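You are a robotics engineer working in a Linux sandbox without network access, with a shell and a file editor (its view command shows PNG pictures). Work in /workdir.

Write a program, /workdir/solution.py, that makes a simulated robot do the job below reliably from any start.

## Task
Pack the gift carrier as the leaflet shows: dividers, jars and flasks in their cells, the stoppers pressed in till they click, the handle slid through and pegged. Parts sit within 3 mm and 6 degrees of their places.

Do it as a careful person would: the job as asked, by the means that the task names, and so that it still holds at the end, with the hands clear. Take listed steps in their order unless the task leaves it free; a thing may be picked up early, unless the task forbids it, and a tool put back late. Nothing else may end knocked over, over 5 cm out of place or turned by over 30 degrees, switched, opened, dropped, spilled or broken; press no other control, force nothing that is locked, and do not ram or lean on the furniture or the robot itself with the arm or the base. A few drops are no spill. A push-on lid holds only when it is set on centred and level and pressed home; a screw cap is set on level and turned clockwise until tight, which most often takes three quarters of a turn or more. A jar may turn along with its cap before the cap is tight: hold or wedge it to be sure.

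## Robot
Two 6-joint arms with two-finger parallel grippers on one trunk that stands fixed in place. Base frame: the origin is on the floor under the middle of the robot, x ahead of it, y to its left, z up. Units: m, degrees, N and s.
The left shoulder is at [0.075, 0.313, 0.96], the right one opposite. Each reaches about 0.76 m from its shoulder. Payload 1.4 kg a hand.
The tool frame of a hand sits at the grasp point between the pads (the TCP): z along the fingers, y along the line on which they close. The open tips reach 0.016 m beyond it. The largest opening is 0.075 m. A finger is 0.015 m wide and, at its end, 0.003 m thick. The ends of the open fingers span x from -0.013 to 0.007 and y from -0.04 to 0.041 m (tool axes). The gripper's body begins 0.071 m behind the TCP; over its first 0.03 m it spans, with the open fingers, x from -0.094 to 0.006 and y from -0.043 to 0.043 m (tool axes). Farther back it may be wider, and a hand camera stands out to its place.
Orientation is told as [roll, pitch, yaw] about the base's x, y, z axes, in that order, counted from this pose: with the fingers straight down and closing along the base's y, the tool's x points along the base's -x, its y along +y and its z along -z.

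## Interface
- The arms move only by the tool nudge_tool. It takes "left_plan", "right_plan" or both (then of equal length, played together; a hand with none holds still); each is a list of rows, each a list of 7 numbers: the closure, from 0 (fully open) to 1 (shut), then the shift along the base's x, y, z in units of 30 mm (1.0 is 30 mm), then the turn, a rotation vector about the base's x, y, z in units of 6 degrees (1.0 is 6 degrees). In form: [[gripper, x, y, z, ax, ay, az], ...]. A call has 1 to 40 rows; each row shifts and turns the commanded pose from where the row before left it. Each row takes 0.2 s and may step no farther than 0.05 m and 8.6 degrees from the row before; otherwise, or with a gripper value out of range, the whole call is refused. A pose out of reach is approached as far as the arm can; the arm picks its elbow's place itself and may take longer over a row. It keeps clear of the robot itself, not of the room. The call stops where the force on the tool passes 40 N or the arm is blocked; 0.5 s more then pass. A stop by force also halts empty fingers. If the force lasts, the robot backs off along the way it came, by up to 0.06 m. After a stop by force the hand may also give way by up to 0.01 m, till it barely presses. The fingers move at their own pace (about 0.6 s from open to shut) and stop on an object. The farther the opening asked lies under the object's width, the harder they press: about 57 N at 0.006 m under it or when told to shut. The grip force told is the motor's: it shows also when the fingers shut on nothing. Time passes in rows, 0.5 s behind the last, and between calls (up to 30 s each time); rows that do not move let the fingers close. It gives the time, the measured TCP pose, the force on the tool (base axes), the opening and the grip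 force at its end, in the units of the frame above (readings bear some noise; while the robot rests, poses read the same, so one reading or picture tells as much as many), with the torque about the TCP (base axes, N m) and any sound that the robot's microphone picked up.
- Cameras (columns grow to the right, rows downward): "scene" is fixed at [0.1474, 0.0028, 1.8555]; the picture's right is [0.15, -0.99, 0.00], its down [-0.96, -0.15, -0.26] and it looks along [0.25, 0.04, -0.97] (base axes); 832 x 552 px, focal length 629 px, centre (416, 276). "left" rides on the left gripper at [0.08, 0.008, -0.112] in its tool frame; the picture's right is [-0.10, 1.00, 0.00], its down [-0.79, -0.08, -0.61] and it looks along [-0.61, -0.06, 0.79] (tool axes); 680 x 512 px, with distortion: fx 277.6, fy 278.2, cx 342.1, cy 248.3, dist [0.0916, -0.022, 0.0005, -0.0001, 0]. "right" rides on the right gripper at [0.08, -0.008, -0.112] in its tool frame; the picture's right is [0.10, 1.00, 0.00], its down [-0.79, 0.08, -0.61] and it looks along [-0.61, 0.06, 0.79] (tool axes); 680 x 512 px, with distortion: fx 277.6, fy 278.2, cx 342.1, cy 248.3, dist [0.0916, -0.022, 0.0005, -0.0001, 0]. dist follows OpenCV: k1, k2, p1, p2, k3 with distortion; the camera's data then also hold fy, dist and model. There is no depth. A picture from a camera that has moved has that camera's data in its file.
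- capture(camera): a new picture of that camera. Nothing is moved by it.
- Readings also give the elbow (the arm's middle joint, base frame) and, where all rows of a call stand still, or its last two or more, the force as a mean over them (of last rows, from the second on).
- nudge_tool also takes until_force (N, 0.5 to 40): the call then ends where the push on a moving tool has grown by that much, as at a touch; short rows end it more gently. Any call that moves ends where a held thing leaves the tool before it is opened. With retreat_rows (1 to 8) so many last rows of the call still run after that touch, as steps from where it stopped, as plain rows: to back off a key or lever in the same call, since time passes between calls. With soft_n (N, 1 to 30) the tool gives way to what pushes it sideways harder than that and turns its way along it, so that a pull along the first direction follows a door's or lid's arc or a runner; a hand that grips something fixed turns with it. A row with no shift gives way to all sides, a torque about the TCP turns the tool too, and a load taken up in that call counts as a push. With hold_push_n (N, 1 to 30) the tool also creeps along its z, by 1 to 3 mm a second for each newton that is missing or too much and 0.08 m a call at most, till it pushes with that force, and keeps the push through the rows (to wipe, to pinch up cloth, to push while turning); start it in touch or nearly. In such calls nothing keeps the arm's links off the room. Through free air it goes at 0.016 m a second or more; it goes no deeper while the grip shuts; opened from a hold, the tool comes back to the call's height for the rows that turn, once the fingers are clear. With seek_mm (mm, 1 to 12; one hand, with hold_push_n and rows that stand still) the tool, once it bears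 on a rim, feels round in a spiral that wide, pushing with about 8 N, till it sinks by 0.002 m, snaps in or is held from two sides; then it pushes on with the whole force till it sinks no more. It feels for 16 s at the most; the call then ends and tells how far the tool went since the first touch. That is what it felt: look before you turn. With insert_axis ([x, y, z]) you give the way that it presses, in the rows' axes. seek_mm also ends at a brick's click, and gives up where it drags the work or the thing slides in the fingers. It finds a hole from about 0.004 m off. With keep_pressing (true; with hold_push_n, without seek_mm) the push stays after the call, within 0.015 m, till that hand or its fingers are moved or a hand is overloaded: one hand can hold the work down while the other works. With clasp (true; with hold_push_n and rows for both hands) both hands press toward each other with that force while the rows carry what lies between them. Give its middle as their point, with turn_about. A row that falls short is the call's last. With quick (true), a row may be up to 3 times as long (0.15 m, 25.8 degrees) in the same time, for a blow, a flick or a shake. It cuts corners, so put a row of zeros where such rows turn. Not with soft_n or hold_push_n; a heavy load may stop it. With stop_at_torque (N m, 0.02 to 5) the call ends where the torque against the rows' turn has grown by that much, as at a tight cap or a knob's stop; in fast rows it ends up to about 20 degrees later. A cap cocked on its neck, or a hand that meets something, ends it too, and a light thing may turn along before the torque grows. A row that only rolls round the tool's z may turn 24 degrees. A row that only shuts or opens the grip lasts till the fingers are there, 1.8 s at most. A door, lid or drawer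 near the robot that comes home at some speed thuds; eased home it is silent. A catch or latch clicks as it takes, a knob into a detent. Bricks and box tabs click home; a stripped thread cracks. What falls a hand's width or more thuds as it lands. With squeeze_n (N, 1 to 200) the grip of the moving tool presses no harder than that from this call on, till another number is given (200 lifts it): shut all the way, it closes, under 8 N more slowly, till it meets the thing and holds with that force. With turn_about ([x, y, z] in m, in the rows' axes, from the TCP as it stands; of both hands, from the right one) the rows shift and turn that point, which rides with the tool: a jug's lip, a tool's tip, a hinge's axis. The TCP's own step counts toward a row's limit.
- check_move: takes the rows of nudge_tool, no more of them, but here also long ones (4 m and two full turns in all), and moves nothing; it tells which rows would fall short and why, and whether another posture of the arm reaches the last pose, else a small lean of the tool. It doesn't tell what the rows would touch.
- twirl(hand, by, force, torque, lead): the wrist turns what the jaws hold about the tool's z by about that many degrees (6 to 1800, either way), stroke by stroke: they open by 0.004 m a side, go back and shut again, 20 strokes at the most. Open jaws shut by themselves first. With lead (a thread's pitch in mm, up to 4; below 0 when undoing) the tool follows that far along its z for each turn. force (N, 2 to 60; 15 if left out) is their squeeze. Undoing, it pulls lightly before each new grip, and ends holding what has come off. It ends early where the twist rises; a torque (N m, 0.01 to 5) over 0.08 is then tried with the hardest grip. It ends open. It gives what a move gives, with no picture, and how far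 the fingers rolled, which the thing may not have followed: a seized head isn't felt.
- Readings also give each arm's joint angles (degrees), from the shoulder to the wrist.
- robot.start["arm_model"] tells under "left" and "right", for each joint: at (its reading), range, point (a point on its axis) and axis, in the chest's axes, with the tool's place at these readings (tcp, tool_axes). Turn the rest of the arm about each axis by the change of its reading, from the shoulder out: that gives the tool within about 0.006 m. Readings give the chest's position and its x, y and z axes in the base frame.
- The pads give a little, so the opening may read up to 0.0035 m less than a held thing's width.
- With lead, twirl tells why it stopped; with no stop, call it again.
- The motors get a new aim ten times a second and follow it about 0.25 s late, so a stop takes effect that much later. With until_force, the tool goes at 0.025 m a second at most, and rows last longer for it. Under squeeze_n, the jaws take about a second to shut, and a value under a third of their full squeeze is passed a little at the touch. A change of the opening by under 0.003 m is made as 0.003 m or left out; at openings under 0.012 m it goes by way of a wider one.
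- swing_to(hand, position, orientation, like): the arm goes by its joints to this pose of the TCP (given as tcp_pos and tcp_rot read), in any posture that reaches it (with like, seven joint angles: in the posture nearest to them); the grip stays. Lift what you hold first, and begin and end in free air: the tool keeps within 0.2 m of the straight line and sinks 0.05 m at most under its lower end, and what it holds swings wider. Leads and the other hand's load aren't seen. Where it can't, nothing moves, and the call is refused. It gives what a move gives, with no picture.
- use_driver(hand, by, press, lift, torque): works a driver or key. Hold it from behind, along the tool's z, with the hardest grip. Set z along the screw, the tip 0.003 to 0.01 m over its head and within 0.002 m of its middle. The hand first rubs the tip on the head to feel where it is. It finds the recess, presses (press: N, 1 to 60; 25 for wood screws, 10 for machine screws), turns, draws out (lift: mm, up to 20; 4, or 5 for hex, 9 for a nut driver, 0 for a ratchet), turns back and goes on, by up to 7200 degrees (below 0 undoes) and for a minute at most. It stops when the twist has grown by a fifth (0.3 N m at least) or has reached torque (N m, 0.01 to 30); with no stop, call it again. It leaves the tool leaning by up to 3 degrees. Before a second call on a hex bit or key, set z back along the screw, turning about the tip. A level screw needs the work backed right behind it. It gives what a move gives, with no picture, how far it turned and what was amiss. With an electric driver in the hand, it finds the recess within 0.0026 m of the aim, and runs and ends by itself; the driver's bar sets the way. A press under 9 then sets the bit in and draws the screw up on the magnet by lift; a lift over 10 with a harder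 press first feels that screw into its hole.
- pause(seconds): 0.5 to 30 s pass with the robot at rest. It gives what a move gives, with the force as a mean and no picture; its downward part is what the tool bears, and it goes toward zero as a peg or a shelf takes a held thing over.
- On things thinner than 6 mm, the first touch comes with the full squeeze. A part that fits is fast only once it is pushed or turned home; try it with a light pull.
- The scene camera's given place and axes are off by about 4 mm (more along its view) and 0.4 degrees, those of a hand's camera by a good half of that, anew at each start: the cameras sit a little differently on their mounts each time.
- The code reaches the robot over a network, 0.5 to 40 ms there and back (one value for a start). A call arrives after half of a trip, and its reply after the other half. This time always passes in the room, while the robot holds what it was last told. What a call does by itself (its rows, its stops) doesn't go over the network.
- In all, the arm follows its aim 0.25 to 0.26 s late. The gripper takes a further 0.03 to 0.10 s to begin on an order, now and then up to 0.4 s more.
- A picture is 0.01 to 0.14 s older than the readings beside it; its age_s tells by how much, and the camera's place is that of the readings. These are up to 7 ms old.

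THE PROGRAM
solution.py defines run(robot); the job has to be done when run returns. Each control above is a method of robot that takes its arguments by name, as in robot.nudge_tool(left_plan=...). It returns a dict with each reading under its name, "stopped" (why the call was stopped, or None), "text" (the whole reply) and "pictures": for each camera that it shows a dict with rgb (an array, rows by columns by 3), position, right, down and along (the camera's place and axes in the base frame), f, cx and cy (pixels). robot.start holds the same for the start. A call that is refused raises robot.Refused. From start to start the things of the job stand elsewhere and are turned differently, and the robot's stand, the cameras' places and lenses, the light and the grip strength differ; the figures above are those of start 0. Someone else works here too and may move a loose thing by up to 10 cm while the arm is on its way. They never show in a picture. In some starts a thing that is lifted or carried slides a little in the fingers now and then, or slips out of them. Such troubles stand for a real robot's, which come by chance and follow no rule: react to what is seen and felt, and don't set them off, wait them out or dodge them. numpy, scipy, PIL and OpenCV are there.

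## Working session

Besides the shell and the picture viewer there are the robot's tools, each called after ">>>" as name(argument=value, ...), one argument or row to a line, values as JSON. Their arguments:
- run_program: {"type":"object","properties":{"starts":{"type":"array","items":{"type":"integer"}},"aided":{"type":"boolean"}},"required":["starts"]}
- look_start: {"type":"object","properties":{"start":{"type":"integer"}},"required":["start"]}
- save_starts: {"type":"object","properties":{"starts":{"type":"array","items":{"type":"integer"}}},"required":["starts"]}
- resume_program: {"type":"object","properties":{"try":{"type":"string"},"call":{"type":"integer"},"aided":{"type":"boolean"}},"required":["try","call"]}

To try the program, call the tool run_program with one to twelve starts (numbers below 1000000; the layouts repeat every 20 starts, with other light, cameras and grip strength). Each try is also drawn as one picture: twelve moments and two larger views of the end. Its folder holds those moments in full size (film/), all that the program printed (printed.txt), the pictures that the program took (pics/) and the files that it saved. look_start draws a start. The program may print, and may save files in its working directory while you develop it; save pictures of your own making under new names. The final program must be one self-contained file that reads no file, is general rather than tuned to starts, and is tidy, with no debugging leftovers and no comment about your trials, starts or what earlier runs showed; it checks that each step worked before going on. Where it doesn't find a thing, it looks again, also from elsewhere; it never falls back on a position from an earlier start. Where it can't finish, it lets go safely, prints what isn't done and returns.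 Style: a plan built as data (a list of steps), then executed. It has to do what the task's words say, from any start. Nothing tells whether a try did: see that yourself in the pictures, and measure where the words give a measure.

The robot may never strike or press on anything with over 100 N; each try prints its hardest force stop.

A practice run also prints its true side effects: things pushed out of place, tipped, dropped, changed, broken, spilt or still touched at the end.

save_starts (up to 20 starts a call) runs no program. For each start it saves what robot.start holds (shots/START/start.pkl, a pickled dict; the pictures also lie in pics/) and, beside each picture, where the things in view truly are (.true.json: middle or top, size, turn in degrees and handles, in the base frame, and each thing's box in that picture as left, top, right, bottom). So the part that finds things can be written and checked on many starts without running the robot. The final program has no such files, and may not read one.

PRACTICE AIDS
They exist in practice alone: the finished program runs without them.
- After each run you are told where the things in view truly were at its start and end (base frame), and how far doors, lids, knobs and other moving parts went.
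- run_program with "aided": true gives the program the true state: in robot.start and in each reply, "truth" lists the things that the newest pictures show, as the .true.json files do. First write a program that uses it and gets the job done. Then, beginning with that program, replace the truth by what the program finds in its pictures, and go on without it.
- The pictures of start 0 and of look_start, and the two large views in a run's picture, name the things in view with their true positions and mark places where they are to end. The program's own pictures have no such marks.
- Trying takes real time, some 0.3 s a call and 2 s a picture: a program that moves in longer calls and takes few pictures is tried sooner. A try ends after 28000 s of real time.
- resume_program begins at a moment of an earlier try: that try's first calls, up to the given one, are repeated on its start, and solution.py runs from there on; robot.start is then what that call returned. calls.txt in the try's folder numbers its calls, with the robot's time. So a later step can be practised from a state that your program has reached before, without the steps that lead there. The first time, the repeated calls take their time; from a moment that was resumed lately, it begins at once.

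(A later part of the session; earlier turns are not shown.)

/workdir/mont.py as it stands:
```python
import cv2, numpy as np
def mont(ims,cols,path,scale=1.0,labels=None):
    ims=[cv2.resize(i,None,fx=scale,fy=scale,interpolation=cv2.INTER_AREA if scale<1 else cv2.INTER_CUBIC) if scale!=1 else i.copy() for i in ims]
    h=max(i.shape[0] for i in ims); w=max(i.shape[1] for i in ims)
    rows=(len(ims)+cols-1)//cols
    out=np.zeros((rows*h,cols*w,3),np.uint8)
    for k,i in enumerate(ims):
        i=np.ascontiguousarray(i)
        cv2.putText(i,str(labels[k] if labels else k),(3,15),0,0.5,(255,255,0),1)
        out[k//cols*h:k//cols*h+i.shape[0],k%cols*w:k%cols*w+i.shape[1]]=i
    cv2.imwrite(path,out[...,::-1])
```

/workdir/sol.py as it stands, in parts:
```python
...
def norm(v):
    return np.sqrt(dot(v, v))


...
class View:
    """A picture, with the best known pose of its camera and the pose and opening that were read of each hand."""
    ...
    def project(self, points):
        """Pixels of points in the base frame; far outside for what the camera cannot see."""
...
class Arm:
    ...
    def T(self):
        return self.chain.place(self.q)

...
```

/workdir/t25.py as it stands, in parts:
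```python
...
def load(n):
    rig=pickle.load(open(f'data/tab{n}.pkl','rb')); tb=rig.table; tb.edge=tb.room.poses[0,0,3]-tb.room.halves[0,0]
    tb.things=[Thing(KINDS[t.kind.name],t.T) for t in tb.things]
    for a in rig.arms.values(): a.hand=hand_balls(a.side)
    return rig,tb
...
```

>>> run_program(
  starts=[200,201,202,203,204,205,207,208],
)

```text
start 200: the program ran to its end; ended at 2557 s after 1596 calls; force stops 0; side effects: gc peg0 on the floor; picture: runs/063_start200/film.png
truly, at the start (base frame, m): gift carrier middle [0.505, 0.102, 0.846], turned -93.0 degrees; long card divider middle [0.604, -0.207, 0.798], turned -86.0 degrees; carrier handle middle [0.461, -0.183, 0.787], turned -93.0 degrees; small ajvar jar middle [0.466, 0.275, 0.818], turned -90.0 degrees; brandy flask middle [0.566, 0.451, 0.827], turned -90.0 degrees; small plum butter jar middle [0.485, 0.453, 0.818], turned 119.0 degrees; brandy flask middle [0.566, 0.363, 0.827], turned -90.0 degrees; small apricot jar middle [0.484, 0.356, 0.818], turned -145.0 degrees; brandy flask middle [0.566, 0.275, 0.827], turned -90.0 degrees; short card divider middle [0.554, -0.21, 0.798], turned -86.0 degrees; handle peg middle [0.367, -0.162, 0.777], turned -9.0 degrees; short card divider middle [0.506, -0.213, 0.798], turned -86.0 degrees; handle peg middle [0.397, -0.326, 0.777], turned 11.0 degrees; flask stopper middle [0.417, 0.427, 0.783], turned 91.0 degrees; flask stopper middle [0.408, 0.307, 0.784], turned 47.0 degrees; flask stopper middle [0.358, 0.252, 0.784], turned 91.0 degrees
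truly, at the end (base frame, m): gift carrier middle [0.415, 0.082, 0.846], turned -89.0 degrees; long card divider middle [0.415, 0.082, 0.794], turned -89.0 degrees; carrier handle middle [0.415, 0.081, 0.909], turned -90.0 degrees; small ajvar jar middle [0.382, 0.145, 0.814], turned -88.0 degrees; brandy flask middle [0.447, 0.146, 0.823], turned -90.0 degrees; small plum butter jar middle [0.381, 0.081, 0.814], turned -90.0 degrees; brandy flask middle [0.449, 0.082, 0.823], turned -92.0 degrees; small apricot jar middle [0.384, 0.017, 0.814], turned -89.0 degrees; brandy flask middle [0.448, 0.018, 0.823], turned -89.0 degrees; short card divider middle [0.416, 0.049, 0.794], turned -179.0 degrees; short card divider middle [0.415, 0.114, 0.794], turned -179.0 degrees; handle peg middle [0.414, 0.198, 0.914], turned -154.0 degrees; flask stopper middle [0.447, 0.146, 0.883], turned 19.0 degrees; flask stopper middle [0.449, 0.082, 0.883], turned 31.0 degrees; flask stopper middle [0.448, 0.018, 0.883], turned -8.0 degrees; preserves board middle [0.481, 0.363, 0.771], turned -90.0 degrees
Trying again: the flask does not go in
Trying again: lifting the ajvar jar: stopped in row 6 (left hand): the held thing left the tool; the commanded pose is now the measured one
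Trying again: lifting the apricot jar: stopped in row 7 (left hand): the held thing left the tool; the commanded pose is now the measured one
Trying again: the peg is not where it was
Trying again: no peg is in sight
Trying again: no peg is in sight
Trying again: no peg is in sight
Trying again: no peg is in sight
Trying again: no peg is in sight
Trying again: no peg is in sight
Trying again: no peg is in sight
Trying again: no peg is in sight
Trying again: no peg is in sight
Not done: the peg at 116 mm from the carrier's middle

start 201: the program ran to its end; ended at 1612 s after 1142 calls; force stops 0; side effects: none; picture: runs/063_start201/film.png
truly, at the start (base frame, m): gift carrier middle [0.493, 0.04, 0.846], turned -101.0 degrees; long card divider middle [0.602, -0.252, 0.798], turned -85.0 degrees; carrier handle middle [0.452, -0.264, 0.787], turned -85.0 degrees; small ajvar jar middle [0.468, 0.232, 0.818], turned -90.0 degrees; brandy flask middle [0.568, 0.408, 0.827], turned -90.0 degrees; small plum butter jar middle [0.473, 0.453, 0.818], turned -126.0 degrees; brandy flask middle [0.568, 0.32, 0.827], turned -90.0 degrees; small apricot jar middle [0.468, 0.32, 0.818], turned -90.0 degrees; brandy flask middle [0.568, 0.232, 0.827], turned -90.0 degrees; short card divider middle [0.552, -0.256, 0.798], turned -85.0 degrees; handle peg middle [0.389, -0.235, 0.792], turned -85.0 degrees; short card divider middle [0.504, -0.26, 0.798], turned -85.0 degrees; handle peg middle [0.425, -0.321, 0.777], turned 19.0 degrees; flask stopper middle [0.351, 0.448, 0.783], turned 162.0 degrees; flask stopper middle [0.407, 0.274, 0.784], turned -5.0 degrees; flask stopper middle [0.358, 0.128, 0.773], turned -71.0 degrees
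truly, at the end (base frame, m): gift carrier middle [0.42, -0.004, 0.846], turned -86.0 degrees; long card divider middle [0.42, -0.004, 0.794], turned -86.0 degrees; carrier handle middle [0.419, -0.005, 0.909], turned -86.0 degrees; small ajvar jar middle [0.383, 0.057, 0.814], turned -88.0 degrees; brandy flask middle [0.448, 0.061, 0.823], turned -88.0 degrees; small plum butter jar middle [0.388, -0.008, 0.814], turned -87.0 degrees; brandy flask middle [0.452, -0.001, 0.823], turned -88.0 degrees; small apricot jar middle [0.392, -0.071, 0.814], turned -86.0 degrees; brandy flask middle [0.456, -0.067, 0.823], turned -86.0 degrees; short card divider middle [0.422, -0.036, 0.794], turned -176.0 degrees; handle peg middle [0.411, 0.112, 0.914], turned 21.0 degrees; short card divider middle [0.417, 0.029, 0.794], turned -176.0 degrees; handle peg middle [0.427, -0.121, 0.914], turned -165.0 degrees; flask stopper middle [0.456, -0.067, 0.883], turned 64.0 degrees; flask stopper middle [0.452, -0.001, 0.883], turned -44.0 degrees; flask stopper middle [0.448, 0.061, 0.883], turned -104.0 degrees
Trying again: the left hand is held up
Trying again: the stopper is not where it was
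The carrier is packed.

start 202: the program ran to its end; ended at 1895 s after 1312 calls; force stops 0; side effects: none; picture: runs/063_start202/film.png
truly, at the start (base frame, m): gift carrier middle [0.406, 0.036, 0.846], turned -66.0 degrees; long card divider middle [0.554, -0.296, 0.798], turned -96.0 degrees; carrier handle middle [0.405, -0.279, 0.787], turned -96.0 degrees; small ajvar jar middle [0.411, 0.211, 0.818], turned 5.0 degrees; brandy flask middle [0.551, 0.53, 0.787], turned -178.0 degrees; small plum butter jar middle [0.418, 0.408, 0.818], turned -90.0 degrees; brandy flask middle [0.516, 0.356, 0.827], turned 144.0 degrees; small apricot jar middle [0.406, 0.321, 0.818], turned 0.0 degrees; brandy flask middle [0.507, 0.209, 0.827], turned 99.0 degrees; short card divider middle [0.505, -0.29, 0.798], turned -96.0 degrees; handle peg middle [0.319, -0.388, 0.777], turned 177.0 degrees; short card divider middle [0.457, -0.285, 0.798], turned -96.0 degrees; handle peg middle [0.475, -0.38, 0.777], turned 53.0 degrees; flask stopper middle [0.36, 0.421, 0.784], turned 15.0 degrees; flask stopper middle [0.284, 0.369, 0.772], turned 70.0 degrees; flask stopper middle [0.482, 0.425, 0.783], turned -141.0 degrees
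truly, at the end (base frame, m): gift carrier middle [0.372, 0.005, 0.846], turned -88.0 degrees; long card divider middle [0.372, 0.005, 0.794], turned -88.0 degrees; carrier handle middle [0.372, 0.006, 0.909], turned -88.0 degrees; small ajvar jar middle [0.339, 0.068, 0.814], turned -88.0 degrees; brandy flask middle [0.403, 0.071, 0.823], turned -90.0 degrees; small plum butter jar middle [0.341, 0.006, 0.814], turned -87.0 degrees; brandy flask middle [0.405, 0.007, 0.823], turned -91.0 degrees; small apricot jar middle [0.342, -0.06, 0.814], turned -89.0 degrees; brandy flask middle [0.408, -0.059, 0.823], turned -83.0 degrees; short card divider middle [0.373, -0.027, 0.794], turned -178.0 degrees; handle peg middle [0.376, -0.11, 0.914], turned -123.0 degrees; short card divider middle [0.371, 0.038, 0.794], turned -178.0 degrees; handle peg middle [0.368, 0.121, 0.914], turned 6.0 degrees; flask stopper middle [0.408, -0.059, 0.883], turned -48.0 degrees; flask stopper middle [0.405, 0.007, 0.883], turned -174.0 degrees; flask stopper middle [0.403, 0.071, 0.883], turned 154.0 degrees
Trying again: the flask lies otherwise in the hand than planned
Trying again: the flask lies otherwise in the hand than planned
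Trying again: the flask lies otherwise in the hand than planned
Trying again: the peg is not where it was
Trying again: the peg does not go in
The carrier is packed.

start 203: the program ran to its end; ended at 1247 s after 873 calls; force stops 0; side effects: none; picture: runs/063_start203/film.png
truly, at the start (base frame, m): gift carrier middle [0.345, 0.007, 0.846], turned -72.0 degrees; long card divider middle [0.494, -0.303, 0.798], turned -95.0 degrees; carrier handle middle [0.323, -0.315, 0.787], turned 85.0 degrees; small ajvar jar middle [0.398, 0.225, 0.818], turned -179.0 degrees; brandy flask middle [0.531, 0.479, 0.822], turned 93.0 degrees; small plum butter jar middle [0.368, 0.408, 0.818], turned -90.0 degrees; brandy flask middle [0.443, 0.375, 0.827], turned -16.0 degrees; small apricot jar middle [0.368, 0.32, 0.818], turned -90.0 degrees; brandy flask middle [0.468, 0.232, 0.827], turned -90.0 degrees; short card divider middle [0.444, -0.299, 0.798], turned -95.0 degrees; handle peg middle [0.45, -0.408, 0.777], turned -111.0 degrees; short card divider middle [0.396, -0.294, 0.798], turned -95.0 degrees; handle peg middle [0.391, -0.392, 0.777], turned -51.0 degrees; flask stopper middle [0.307, 0.406, 0.784], turned 166.0 degrees; flask stopper middle [0.25, 0.327, 0.783], turned -143.0 degrees; flask stopper middle [0.239, 0.206, 0.773], turned 99.0 degrees
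truly, at the end (base frame, m): gift carrier middle [0.366, 0.003, 0.846], turned -87.0 degrees; long card divider middle [0.367, 0.003, 0.794], turned -87.0 degrees; carrier handle middle [0.366, 0.003, 0.909], turned 93.0 degrees; small ajvar jar middle [0.331, 0.065, 0.814], turned -87.0 degrees; brandy flask middle [0.395, 0.069, 0.823], turned -87.0 degrees; small plum butter jar middle [0.334, 0.002, 0.814], turned -87.0 degrees; brandy flask middle [0.402, -0.061, 0.823], turned -86.0 degrees; small apricot jar middle [0.336, -0.062, 0.814], turned -87.0 degrees; brandy flask middle [0.399, 0.005, 0.823], turned -87.0 degrees; short card divider middle [0.368, -0.029, 0.794], turned -177.0 degrees; handle peg middle [0.371, -0.112, 0.914], turned -152.0 degrees; short card divider middle [0.365, 0.036, 0.794], turned -177.0 degrees; handle peg middle [0.361, 0.12, 0.914], turned 169.0 degrees; flask stopper middle [0.395, 0.069, 0.883], turned -89.0 degrees; flask stopper middle [0.399, 0.005, 0.883], turned -136.0 degrees; flask stopper middle [0.402, -0.061, 0.883], turned 85.0 degrees
Trying again: the flask lies otherwise in the hand than planned
The carrier is packed.

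start 204: the program ran to its end; ended at 1228 s after 932 calls; force stops 0; side effects: none; picture: runs/063_start204/film.png
truly, at the start (base frame, m): gift carrier middle [0.443, 0.048, 0.846], turned -118.0 degrees; long card divider middle [0.551, -0.27, 0.798], turned -91.0 degrees; carrier handle middle [0.401, -0.267, 0.787], turned -91.0 degrees; small ajvar jar middle [0.436, 0.238, 0.818], turned 12.0 degrees; brandy flask middle [0.51, 0.419, 0.827], turned -89.0 degrees; small plum butter jar middle [0.416, 0.446, 0.818], turned -58.0 degrees; brandy flask middle [0.512, 0.331, 0.827], turned -89.0 degrees; small apricot jar middle [0.412, 0.329, 0.818], turned -89.0 degrees; brandy flask middle [0.515, 0.243, 0.827], turned -89.0 degrees; short card divider middle [0.501, -0.269, 0.798], turned -91.0 degrees; handle peg middle [0.369, -0.313, 0.777], turned 179.0 degrees; short card divider middle [0.453, -0.268, 0.798], turned -91.0 degrees; handle peg middle [0.374, -0.454, 0.767], turned -89.0 degrees; flask stopper middle [0.294, 0.422, 0.783], turned -157.0 degrees; flask stopper middle [0.302, 0.376, 0.784], turned 0.0 degrees; flask stopper middle [0.297, 0.24, 0.783], turned -113.0 degrees
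truly, at the end (base frame, m): gift carrier middle [0.361, 0.017, 0.846], turned -91.0 degrees; long card divider middle [0.362, 0.017, 0.794], turned -91.0 degrees; carrier handle middle [0.361, 0.018, 0.909], turned -91.0 degrees; small ajvar jar middle [0.33, 0.083, 0.814], turned -90.0 degrees; brandy flask middle [0.392, -0.05, 0.823], turned -91.0 degrees; small plum butter jar middle [0.33, 0.017, 0.814], turned -94.0 degrees; brandy flask middle [0.394, 0.016, 0.823], turned -92.0 degrees; small apricot jar middle [0.328, -0.047, 0.814], turned -91.0 degrees; brandy flask middle [0.395, 0.08, 0.823], turned -93.0 degrees; short card divider middle [0.36, -0.015, 0.794], turned 179.0 degrees; handle peg middle [0.364, 0.134, 0.914], turned -63.0 degrees; short card divider middle [0.362, 0.049, 0.794], turned 179.0 degrees; handle peg middle [0.358, -0.098, 0.914], turned -162.0 degrees; flask stopper middle [0.392, -0.05, 0.883], turned 112.0 degrees; flask stopper middle [0.395, 0.08, 0.883], turned -38.0 degrees; flask stopper middle [0.394, 0.016, 0.883], turned -143.0 degrees
The carrier is packed.

start 205: the program ran to its end; ended at 1388 s after 1004 calls; force stops 0; side effects: none; picture: runs/063_start205/film.png
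truly, at the start (base frame, m): gift carrier middle [0.491, -0.052, 0.846], turned -102.0 degrees; long card divider middle [0.604, -0.368, 0.798], turned -96.0 degrees; carrier handle middle [0.453, -0.414, 0.786], turned 88.0 degrees; small ajvar jar middle [0.468, 0.132, 0.818], turned -90.0 degrees; brandy flask middle [0.552, 0.324, 0.827], turned 42.0 degrees; small plum butter jar middle [0.468, 0.308, 0.818], turned -90.0 degrees; brandy flask middle [0.568, 0.22, 0.827], turned -90.0 degrees; small apricot jar middle [0.468, 0.22, 0.818], turned -90.0 degrees; brandy flask middle [0.568, 0.132, 0.827], turned -90.0 degrees; short card divider middle [0.554, -0.362, 0.798], turned -96.0 degrees; handle peg middle [0.392, -0.462, 0.777], turned 30.0 degrees; short card divider middle [0.507, -0.357, 0.798], turned -96.0 degrees; handle peg middle [0.537, -0.448, 0.777], turned -8.0 degrees; flask stopper middle [0.36, 0.283, 0.784], turned -137.0 degrees; flask stopper middle [0.354, 0.195, 0.783], turned 89.0 degrees; flask stopper middle [0.364, 0.089, 0.783], turned 174.0 degrees
truly, at the end (base frame, m): gift carrier middle [0.405, -0.058, 0.846], turned -90.0 degrees; long card divider middle [0.405, -0.058, 0.794], turned 90.0 degrees; carrier handle middle [0.405, -0.058, 0.909], turned 90.0 degrees; small ajvar jar middle [0.371, 0.005, 0.814], turned -90.0 degrees; brandy flask middle [0.438, -0.124, 0.823], turned -88.0 degrees; small plum butter jar middle [0.374, -0.058, 0.814], turned -89.0 degrees; brandy flask middle [0.438, 0.006, 0.823], turned -89.0 degrees; small apricot jar middle [0.373, -0.123, 0.814], turned -91.0 degrees; brandy flask middle [0.437, -0.059, 0.823], turned -88.0 degrees; short card divider middle [0.406, -0.09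, 0.794], turned -180.0 degrees; handle peg middle [0.404, 0.058, 0.914], turned 146.0 degrees; short card divider middle [0.405, -0.026, 0.794], turned 1.0 degrees; handle peg middle [0.406, -0.173, 0.914], turned 41.0 degrees; flask stopper middle [0.437, -0.059, 0.883], turned -178.0 degrees; flask stopper middle [0.438, -0.124, 0.883], turned 34.0 degrees; flask stopper middle [0.438, 0.006, 0.883], turned 109.0 degrees
Trying again: the fingers missed the peg
The carrier is packed.

start 207: the program ran to its end; ended at 1449 s after 1073 calls; force stops 0; side effects: none; picture: runs/063_start207/film.png
truly, at the start (base frame, m): gift carrier middle [0.505, -0.066, 0.846], turned -110.0 degrees; long card divider middle [0.594, -0.352, 0.798], turned -86.0 degrees; carrier handle middle [0.445, -0.362, 0.787], turned -86.0 degrees; small ajvar jar middle [0.468, 0.132, 0.818], turned -90.0 degrees; brandy flask middle [0.593, 0.344, 0.827], turned -165.0 degrees; small plum butter jar middle [0.467, 0.427, 0.788], turned -1.0 degrees; brandy flask middle [0.571, 0.242, 0.827], turned -87.0 degrees; small apricot jar middle [0.485, 0.214, 0.818], turned -79.0 degrees; brandy flask middle [0.568, 0.132, 0.827], turned -90.0 degrees; short card divider middle [0.544, -0.355, 0.798], turned -86.0 degrees; handle peg middle [0.41, -0.429, 0.777], turned 13.0 degrees; short card divider middle [0.496, -0.358, 0.798], turned -86.0 degrees; handle peg middle [0.383, -0.487, 0.777], turned -27.0 degrees; flask stopper middle [0.383, 0.308, 0.784], turned -90.0 degrees; flask stopper middle [0.338, 0.223, 0.774], turned -154.0 degrees; flask stopper middle [0.338, 0.359, 0.773], turned 31.0 degrees
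truly, at the end (base frame, m): gift carrier middle [0.404, -0.053, 0.846], turned -91.0 degrees; long card divider middle [0.404, -0.053, 0.794], turned 89.0 degrees; carrier handle middle [0.404, -0.052, 0.909], turned -91.0 degrees; small ajvar jar middle [0.373, 0.011, 0.814], turned -91.0 degrees; brandy flask middle [0.438, 0.011, 0.823], turned -92.0 degrees; small plum butter jar middle [0.372, -0.052, 0.814], turned -91.0 degrees; brandy flask middle [0.438, -0.054, 0.823], turned -92.0 degrees; small apricot jar middle [0.37, -0.117, 0.814], turned -92.0 degrees; brandy flask middle [0.435, -0.119, 0.823], turned -91.0 degrees; short card divider middle [0.403, -0.085, 0.794], turned -1.0 degrees; handle peg middle [0.401, -0.167, 0.914], turned -113.0 degrees; short card divider middle [0.405, -0.021, 0.794], turned -1.0 degrees; handle peg middle [0.406, 0.065, 0.914], turned 137.0 degrees; flask stopper middle [0.438, 0.011, 0.883], turned -175.0 degrees; flask stopper middle [0.435, -0.119, 0.883], turned 104.0 degrees; flask stopper middle [0.438, -0.054, 0.883], turned -36.0 degrees
Trying again: the plum butter jar lies otherwise in the hand than planned
The carrier is packed.

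start 208: the program ran to its end; ended at 1622 s after 1188 calls; force stops 0; side effects: none; picture: runs/063_start208/film.png
truly, at the start (base frame, m): gift carrier middle [0.465, 0.037, 0.846], turned -116.0 degrees; long card divider middle [0.603, -0.276, 0.798], turned -95.0 degrees; carrier handle middle [0.453, -0.263, 0.787], turned -95.0 degrees; small ajvar jar middle [0.474, 0.244, 0.818], turned 162.0 degrees; brandy flask middle [0.552, 0.408, 0.827], turned 159.0 degrees; small plum butter jar middle [0.468, 0.408, 0.818], turned -90.0 degrees; brandy flask middle [0.568, 0.32, 0.827], turned -90.0 degrees; small apricot jar middle [0.468, 0.32, 0.818], turned -90.0 degrees; brandy flask middle [0.568, 0.232, 0.827], turned -90.0 degrees; short card divider middle [0.553, -0.272, 0.798], turned -95.0 degrees; handle peg middle [0.377, -0.348, 0.777], turned -15.0 degrees; short card divider middle [0.505, -0.267, 0.798], turned -95.0 degrees; handle peg middle [0.551, -0.367, 0.777], turned -146.0 degrees; flask stopper middle [0.34, 0.26, 0.773], turned 114.0 degrees; flask stopper middle [0.381, 0.463, 0.773], turned 140.0 degrees; flask stopper middle [0.349, 0.362, 0.783], turned -114.0 degrees
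truly, at the end (base frame, m): gift carrier middle [0.409, 0.026, 0.846], turned -91.0 degrees; long card divider middle [0.408, 0.026, 0.794], turned -91.0 degrees; carrier handle middle [0.409, 0.027, 0.909], turned -91.0 degrees; small ajvar jar middle [0.377, 0.092, 0.814], turned -92.0 degrees; brandy flask middle [0.441, -0.041, 0.823], turned -91.0 degrees; small plum butter jar middle [0.375, 0.027, 0.814], turned -91.0 degrees; brandy flask middle [0.443, 0.089, 0.823], turned -87.0 degrees; small apricot jar middle [0.375, -0.038, 0.814], turned -91.0 degrees; brandy flask middle [0.44, 0.026, 0.823], turned -92.0 degrees; short card divider middle [0.407, -0.007, 0.794], turned 179.0 degrees; handle peg middle [0.412, 0.143, 0.914], turned 167.0 degrees; short card divider middle [0.409, 0.059, 0.794], turned 179.0 degrees; handle peg middle [0.407, -0.088, 0.914], turned -129.0 degrees; flask stopper middle [0.441, -0.041, 0.883], turned 47.0 degrees; flask stopper middle [0.443, 0.089, 0.883], turned 79.0 degrees; flask stopper middle [0.44, 0.026, 0.883], turned -158.0 degrees
Trying again: the flask lies otherwise in the hand than planned
Trying again: the left arm was stopped on its way: stopped in row 10 (left hand): the held thing left the tool; the commanded pose is now the measured one
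The carrier is packed.
```

```bash
cd /workdir && cat > chk.py <<'EOF'
"""dev: errors from hand-copied end listings. line: start cx cy yaw | x y [yaw] per part"""
import sys,numpy as np
SEATS=[(0,0),(-32.5,0),(32.5,0),(-116,0),(116,0)]+[(x,y) for x in(-65,0,65) for y in(-32.5,32.5)]
for l in sys.stdin:
    if not l.strip(): continue
    head,rest=l.split('|'); n,cx,cy,yaw=map(float,head.split()); P=[list(map(float,p.split())) for p in rest.split(',')]
    def errs(a):
        c,s=np.cos(np.radians(a)),np.sin(np.radians(a)); R=np.array([[c,s],[-s,c]])
        return [min(np.hypot(*(R@(np.array(p[:2])-[cx,cy])-q)) for q in SEATS) for p in P]
    e=errs(yaw); print(int(n),'worst %.1f'%max(e),'(yaw +-0.5: %.1f..%.1f)'%(min(max(errs(yaw+d)) for d in np.linspace(-.5,.5,11)),max(max(errs(yaw+d)) for d in (-.5,.5))),' '.join('%.1f'%x for x in e),'turn',max(abs(p[2]-yaw) for p in P if len(p)>2))
EOF
python chk.py <<'EOF'
200 415 82 -89| 415 82,415 81,382 145 -88,447 146 -90,381 81 -90,449 82 -92,384 17 -89,448 18 -89,416 49,415 114,414 198
201 420 -4 -86| 420 -4,419 -5,383 57 -88,448 61 -88,388 -8 -87,452 -1 -88,392 -71 -86,456 -67 -86,422 -36,411 112,417 29,427 -121
202 372 5 -88| 372 5,372 6,339 68 -88,403 71 -90,341 6 -87,405 7 -91,342 -60 -89,408 -59 -83,373 -27,376 -110,371 38,368 121
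203 366 3 -87| 367 3,366 3,331 65 -87,395 69 -87,334 2 -87,402 -61 -86,336 -62 -87,399 5 -87,368 -29,371 -112,365 36,361 120
204 361 17 -91| 362 17,361 18,330 83 -90,392 -50 -91,330 17 -94,394 16 -92,328 -47 -91,395 80 -93,360 -15,364 134,362 49,358 -98
205 405 -58 -90| 405 -58,405 -58,371 5 -90,438 -124 -88,374 -58 -89,438 6 -89,373 -123 -91,437 -59 -88,406 -90,404 58,405 -26,406 -173
207 404 -53 -91| 404 -53,404 -52,373 11 -91,438 11 -92,372 -52 -91,438 -54 -92,370 -117 -92,435 -119 -91,403 -85,401 -167,405 -21,406 65
208 409 26 -91| 408 26,409 27,377 92 -92,441 -41 -91,375 27 -91,443 89 -87,375 -38 -91,440 26 -92,407 -7,412 143,409 59,407 -88
EOF
cmp sol.py solution.py && echo same; ls runs/063_start200 | head -20; grep -n capture runs/063_start200/calls.txt | awk '$0' | sed -n '150,260p' | cut -c1-70 | awk '{printf "%s; ", $0} END{print ""}' | cut -c1-3500
```

```text
200 worst 1.7 (yaw +-0.5: 1.6..2.2) 0.0 1.0 1.6 1.7 1.6 1.6 0.7 0.8 0.7 0.8 1.0 turn 3.0
201 worst 2.1 (yaw +-0.5: 2.0..2.5) 0.0 1.4 1.6 2.1 1.8 0.8 0.2 1.0 0.5 1.0 0.9 1.7 turn 2.0
202 worst 2.6 (yaw +-0.5: 2.4..2.8) 0.0 1.0 1.9 0.8 2.6 1.0 1.1 1.3 0.5 0.9 0.5 0.1 turn 5.0
203 worst 1.9 (yaw +-0.5: 1.5..2.4) 1.0 0.0 1.5 0.6 0.8 0.8 1.9 0.6 0.5 1.4 0.9 1.6 turn 1.0
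204 worst 1.6 (yaw +-0.5: 1.6..2.2) 1.0 1.0 0.6 1.5 1.6 0.7 0.8 1.5 0.7 1.4 0.7 1.4 turn 3.0
205 worst 2.5 (yaw +-0.5: 2.0..3.1) 0.0 0.0 2.5 1.1 1.5 1.1 0.5 1.1 1.1 1.0 0.5 1.4 turn 2.0
207 worst 2.2 (yaw +-0.5: 2.1..2.8) 0.0 1.0 1.6 0.6 0.7 1.6 0.6 0.6 0.7 2.2 0.7 2.0 turn 1.0
208 worst 2.0 (yaw +-0.5: 2.0..2.2) 1.0 1.0 0.8 1.6 1.6 1.5 0.6 1.6 1.5 1.4 0.8 2.0 turn 4.0
same
calls.txt
film
film.png
pics
printed.txt
solution.py
716:716 980.9 s capture; 718:718 987.7 s capture; 720:720 990.6 s capture; 722:722 994.4 s capture; 724:724 997.8 s capture; 725:725 997.8 s capture; 727:727 1007.2 s capture; 729:729 1009.0 s capture; 742:742 1029.8 s capture; 743:743 1029.8 s capture; 756:756 1041.4 s capture; 757:757 1041.4 s capture; 763:763 1047.1 s capture; 764:764 1047.2 s capture; 776:776 1059.2 s capture; 777:777 1059.2 s capture; 780:780 1066.4 s capture; 782:782 1068.3 s capture; 795:795 1086.1 s capture; 796:796 1086.2 s capture; 808:808 1098.2 s capture; 809:809 1098.2 s capture; 812:812 1110.0 s capture; 814:814 1111.6 s capture; 828:828 1138.8 s capture; 829:829 1138.9 s capture; 842:842 1151.7 s capture; 843:843 1151.7 s capture; 849:849 1157.5 s capture; 850:850 1157.5 s capture; 862:862 1169.5 s capture; 863:863 1169.5 s capture; 866:866 1178.0 s capture; 868:868 1179.8 s capture; 884:884 1202.3 s capture; 886:886 1204.9 s capture; 888:888 1207.2 s capture; 890:890 1214.4 s capture; 892:892 1220.4 s capture; 894:894 1223.0 s capture; 896:896 1225.1 s capture; 898:898 1227.9 s capture; 900:900 1235.0 s capture; 902:902 1238.2 s capture; 904:904 1241.6 s capture; 906:906 1244.7 s capture; 908:908 1249.7 s capture; 910:910 1252.3 s capture; 912:912 1254.6 s capture; 914:914 1262.0 s capture; 916:916 1268.3 s capture; 918:918 1270.9 s capture; 920:920 1272.7 s capture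; 922:922 1275.7 s capture; 924:924 1282.8 s capture; 926:926 1285.8 s capture; 928:928 1289.2 s capture; 930:930 1292.8 s capture; 931:931 1292.8 s capture; 933:933 1302.0 s capture; 935:935 1303.8 s capture; 948:948 1325.9 s capture; 949:949 1326.0 s capture; 962:962 1337.8 s capture; 963:963 1337.8 s capture; 971:971 1346.0 s capture; 972:972 1346.0 s capture; 975:975 1351.3 s capture; 978:978 1360.0 s capture; 981:981 1368.5 s capture; 983:983 1370.2 s capture; 996:996 1388.4 s capture; 997:997 1388.5 s capture; 998:998 1388.5 s capture; 1003:1003 1392.8 s capture; 1004:1004 1392.8 s capture; 1005:1005 1392.8 s capture; 1011:1011 1398.7 s capture; 1012:1012 1398.7 s capture; 1013:1013 1398.8 s capture; 1033:1033 1422.9 s capture; 1034:1034 1422.9 s capture; 1035:1035 1422.9 s capture; 1040:1040 1427.3 s capture; 1041:1041 1427.3 s capture; 1042:1042 1427.3 s capture; 1052:1052 1436.5 s capture; 1053:1053 1436.5 s capture; 1054:1054 1436.6 s capture; 1057:1057 1440.4 s capture; 1058:1058 1440.5 s capture; 1059:1059 1440.5 s capture; 1062:1062 1450.8 s capture; 1064:1064 1452.3 s capture; 1067:1067 1460.6 s capture; 1069:1069 1463.2 s capture; 1071:1071 1465.8 s capture; 1073:1073 1472.5 s capture; 1075:1075 1478.4 s capture; 1077:1077 1481.1 s capture; 1079:1079 1483.3 s capture; 1081:1081 1485.8 s capture; 1083:1083 1493.0 s capture; 1085:1085 1496.0 s capture; 1087:1087 1499.8 s capture; 1089:1089 1503.2 s capture; 1091:1091 1508.3 s capture; 1093:1093 1511.1 s capture; 1095:1095 1513.6 s capture; 1097:1097 1520.8 s capture; 1099:1099 1526.9 s capture; 
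```

View /workdir/runs/063_start200/film.png

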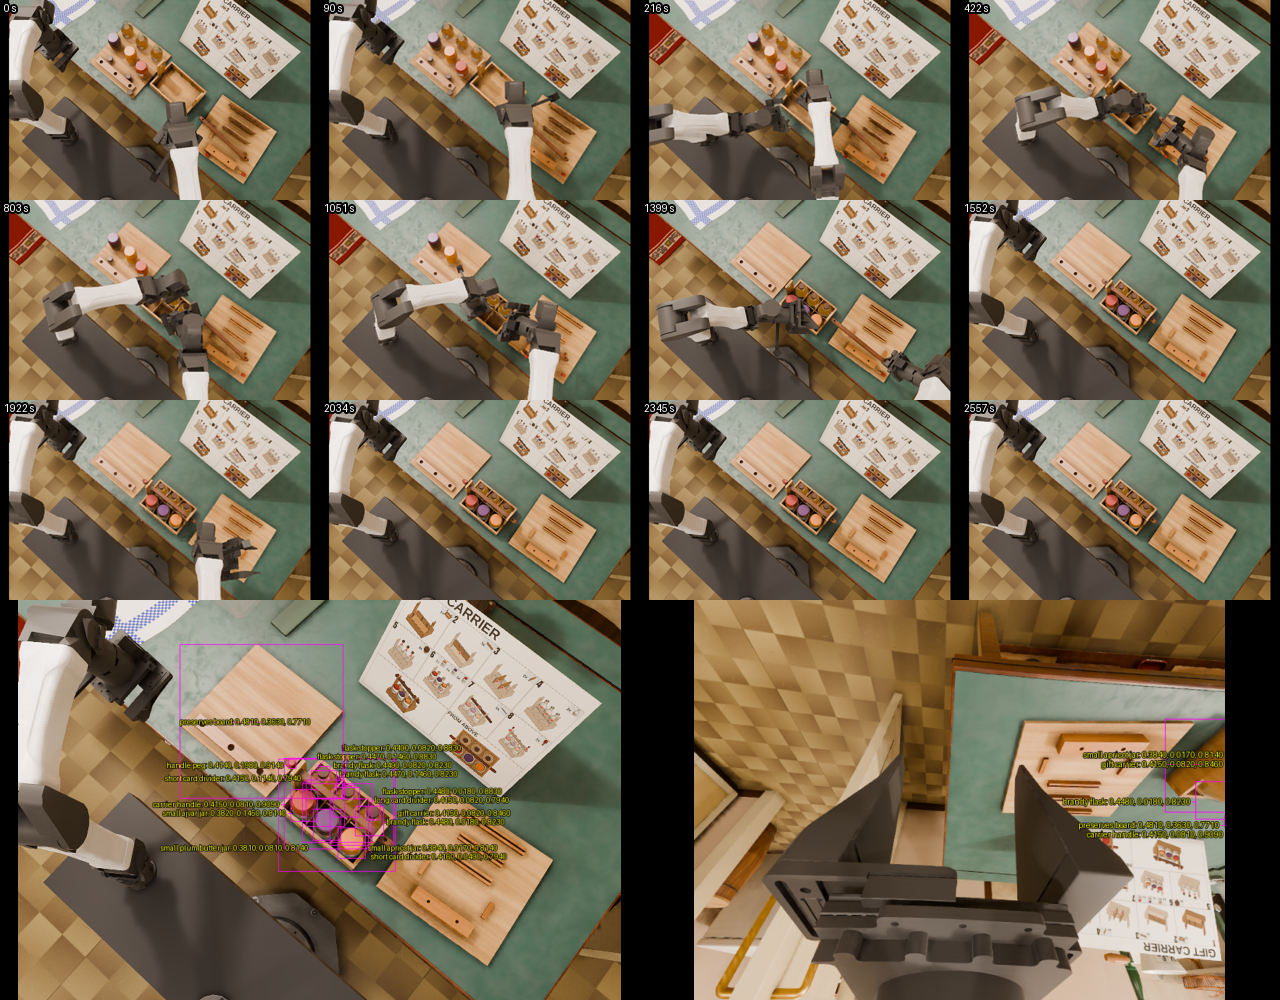

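```bash
cd /workdir && cat > t110.py <<'EOF'
import sys,glob,cv2,json,numpy as np
from mont import mont
from sol import View
run=sys.argv[1]; P=np.array([[float(x) for x in sys.argv[2].split(',')]]); lo,hi=int(sys.argv[3]),int(sys.argv[4]); names=sys.argv[5]; half=float(sys.argv[6])
fs=[f for f in sorted(glob.glob('runs/%s/pics/*.png'%run),key=lambda f:int(f.split('/')[-1].split('_')[0])) if not f.split('/')[-1].startswith('000')]
caps=[(int(l.split()[0]),f) for l,f in zip([l for l in open('runs/%s/calls.txt'%run) if 'capture' in l],fs)]
ims=[];lab=[]
for c,f in caps:
    name=f.split('_')[-1][:-4]
    if not lo<=c<=hi or name[0] not in names: continue
    try: j=json.load(open(f[:-4]+'.json'))
    except Exception: j=json.load(open('runs/%s/pics/000_%s.json'%(run,name)))
    rgb=cv2.imread(f)[...,::-1]; v=View(name,dict(j,rgb=rgb)); p=v.project(P)[0]
    if not (0<p[0]<v.size[0] and 0<p[1]<v.size[1]): continue
    s=half*v.focal[0]/np.linalg.norm(v.T[:3,3]-P[0]); M=np.array([[130/s,0,130-p[0]*130/s],[0,130/s,130-p[1]*130/s]])
    ims.append(cv2.warpAffine(np.ascontiguousarray(rgb),M,(260,260),flags=cv2.INTER_CUBIC)); lab.append('%d %s'%(c,name[0]))
print(len(ims)); k=max(1,int(np.ceil(len(ims)/24))); mont(ims[::k],6,'v/x.jpg',labels=lab[::k])
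EOF
OMP_NUM_THREADS=1 timeout 100 python t110.py 063_start200 0.367,-0.162,0.777 0 1200 s 0.17
```

```text
12
```

View /workdir/v/x.jpg

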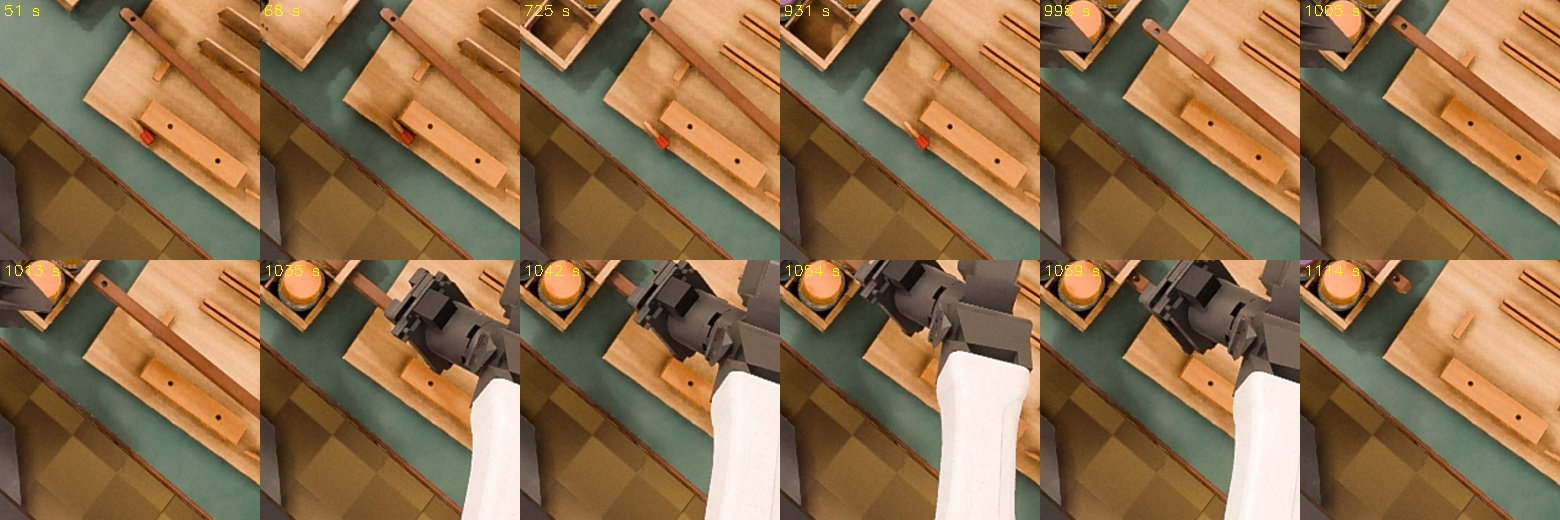

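```bash
cd /workdir && OMP_NUM_THREADS=1 timeout 100 python t110.py 063_start200 0.36,-0.162,0.777 52 700 r 0.07; cp v/x.jpg v/x1.jpg; OMP_NUM_THREADS=1 timeout 100 python t110.py 063_start200 0.36,-0.162,0.777 915 1000 rl 0.09; cp v/x.jpg v/x2.jpg; sed -n '972,1000p' runs/063_start200/calls.txt | cut -c1-100
```

```text
9
18
972 1346.0 s capture
973 1349.7 s nudge_tool
974 1351.3 s nudge_tool
975 1351.3 s capture
976 1355.2 s nudge_tool
977 1360.0 s nudge_tool
978 1360.0 s capture
979 1364.2 s nudge_tool
980 1368.5 s nudge_tool
981 1368.5 s capture
982 1370.2 s nudge_tool
983 1370.2 s capture
984 1371.5 s nudge_tool
985 1372.7 s nudge_tool
986 1373.8 s nudge_tool
987 1374.7 s nudge_tool
988 1375.6 s nudge_tool
989 1376.5 s nudge_tool
990 1377.5 s nudge_tool
991 1378.6 s nudge_tool
992 1379.5 s nudge_tool
993 1381.4 s nudge_tool
994 1383.3 s nudge_tool
995 1388.4 s nudge_tool
996 1388.4 s capture
997 1388.5 s capture
998 1388.5 s capture
999 1390.0 s nudge_tool
1000 1391.0 s nudge_tool
```

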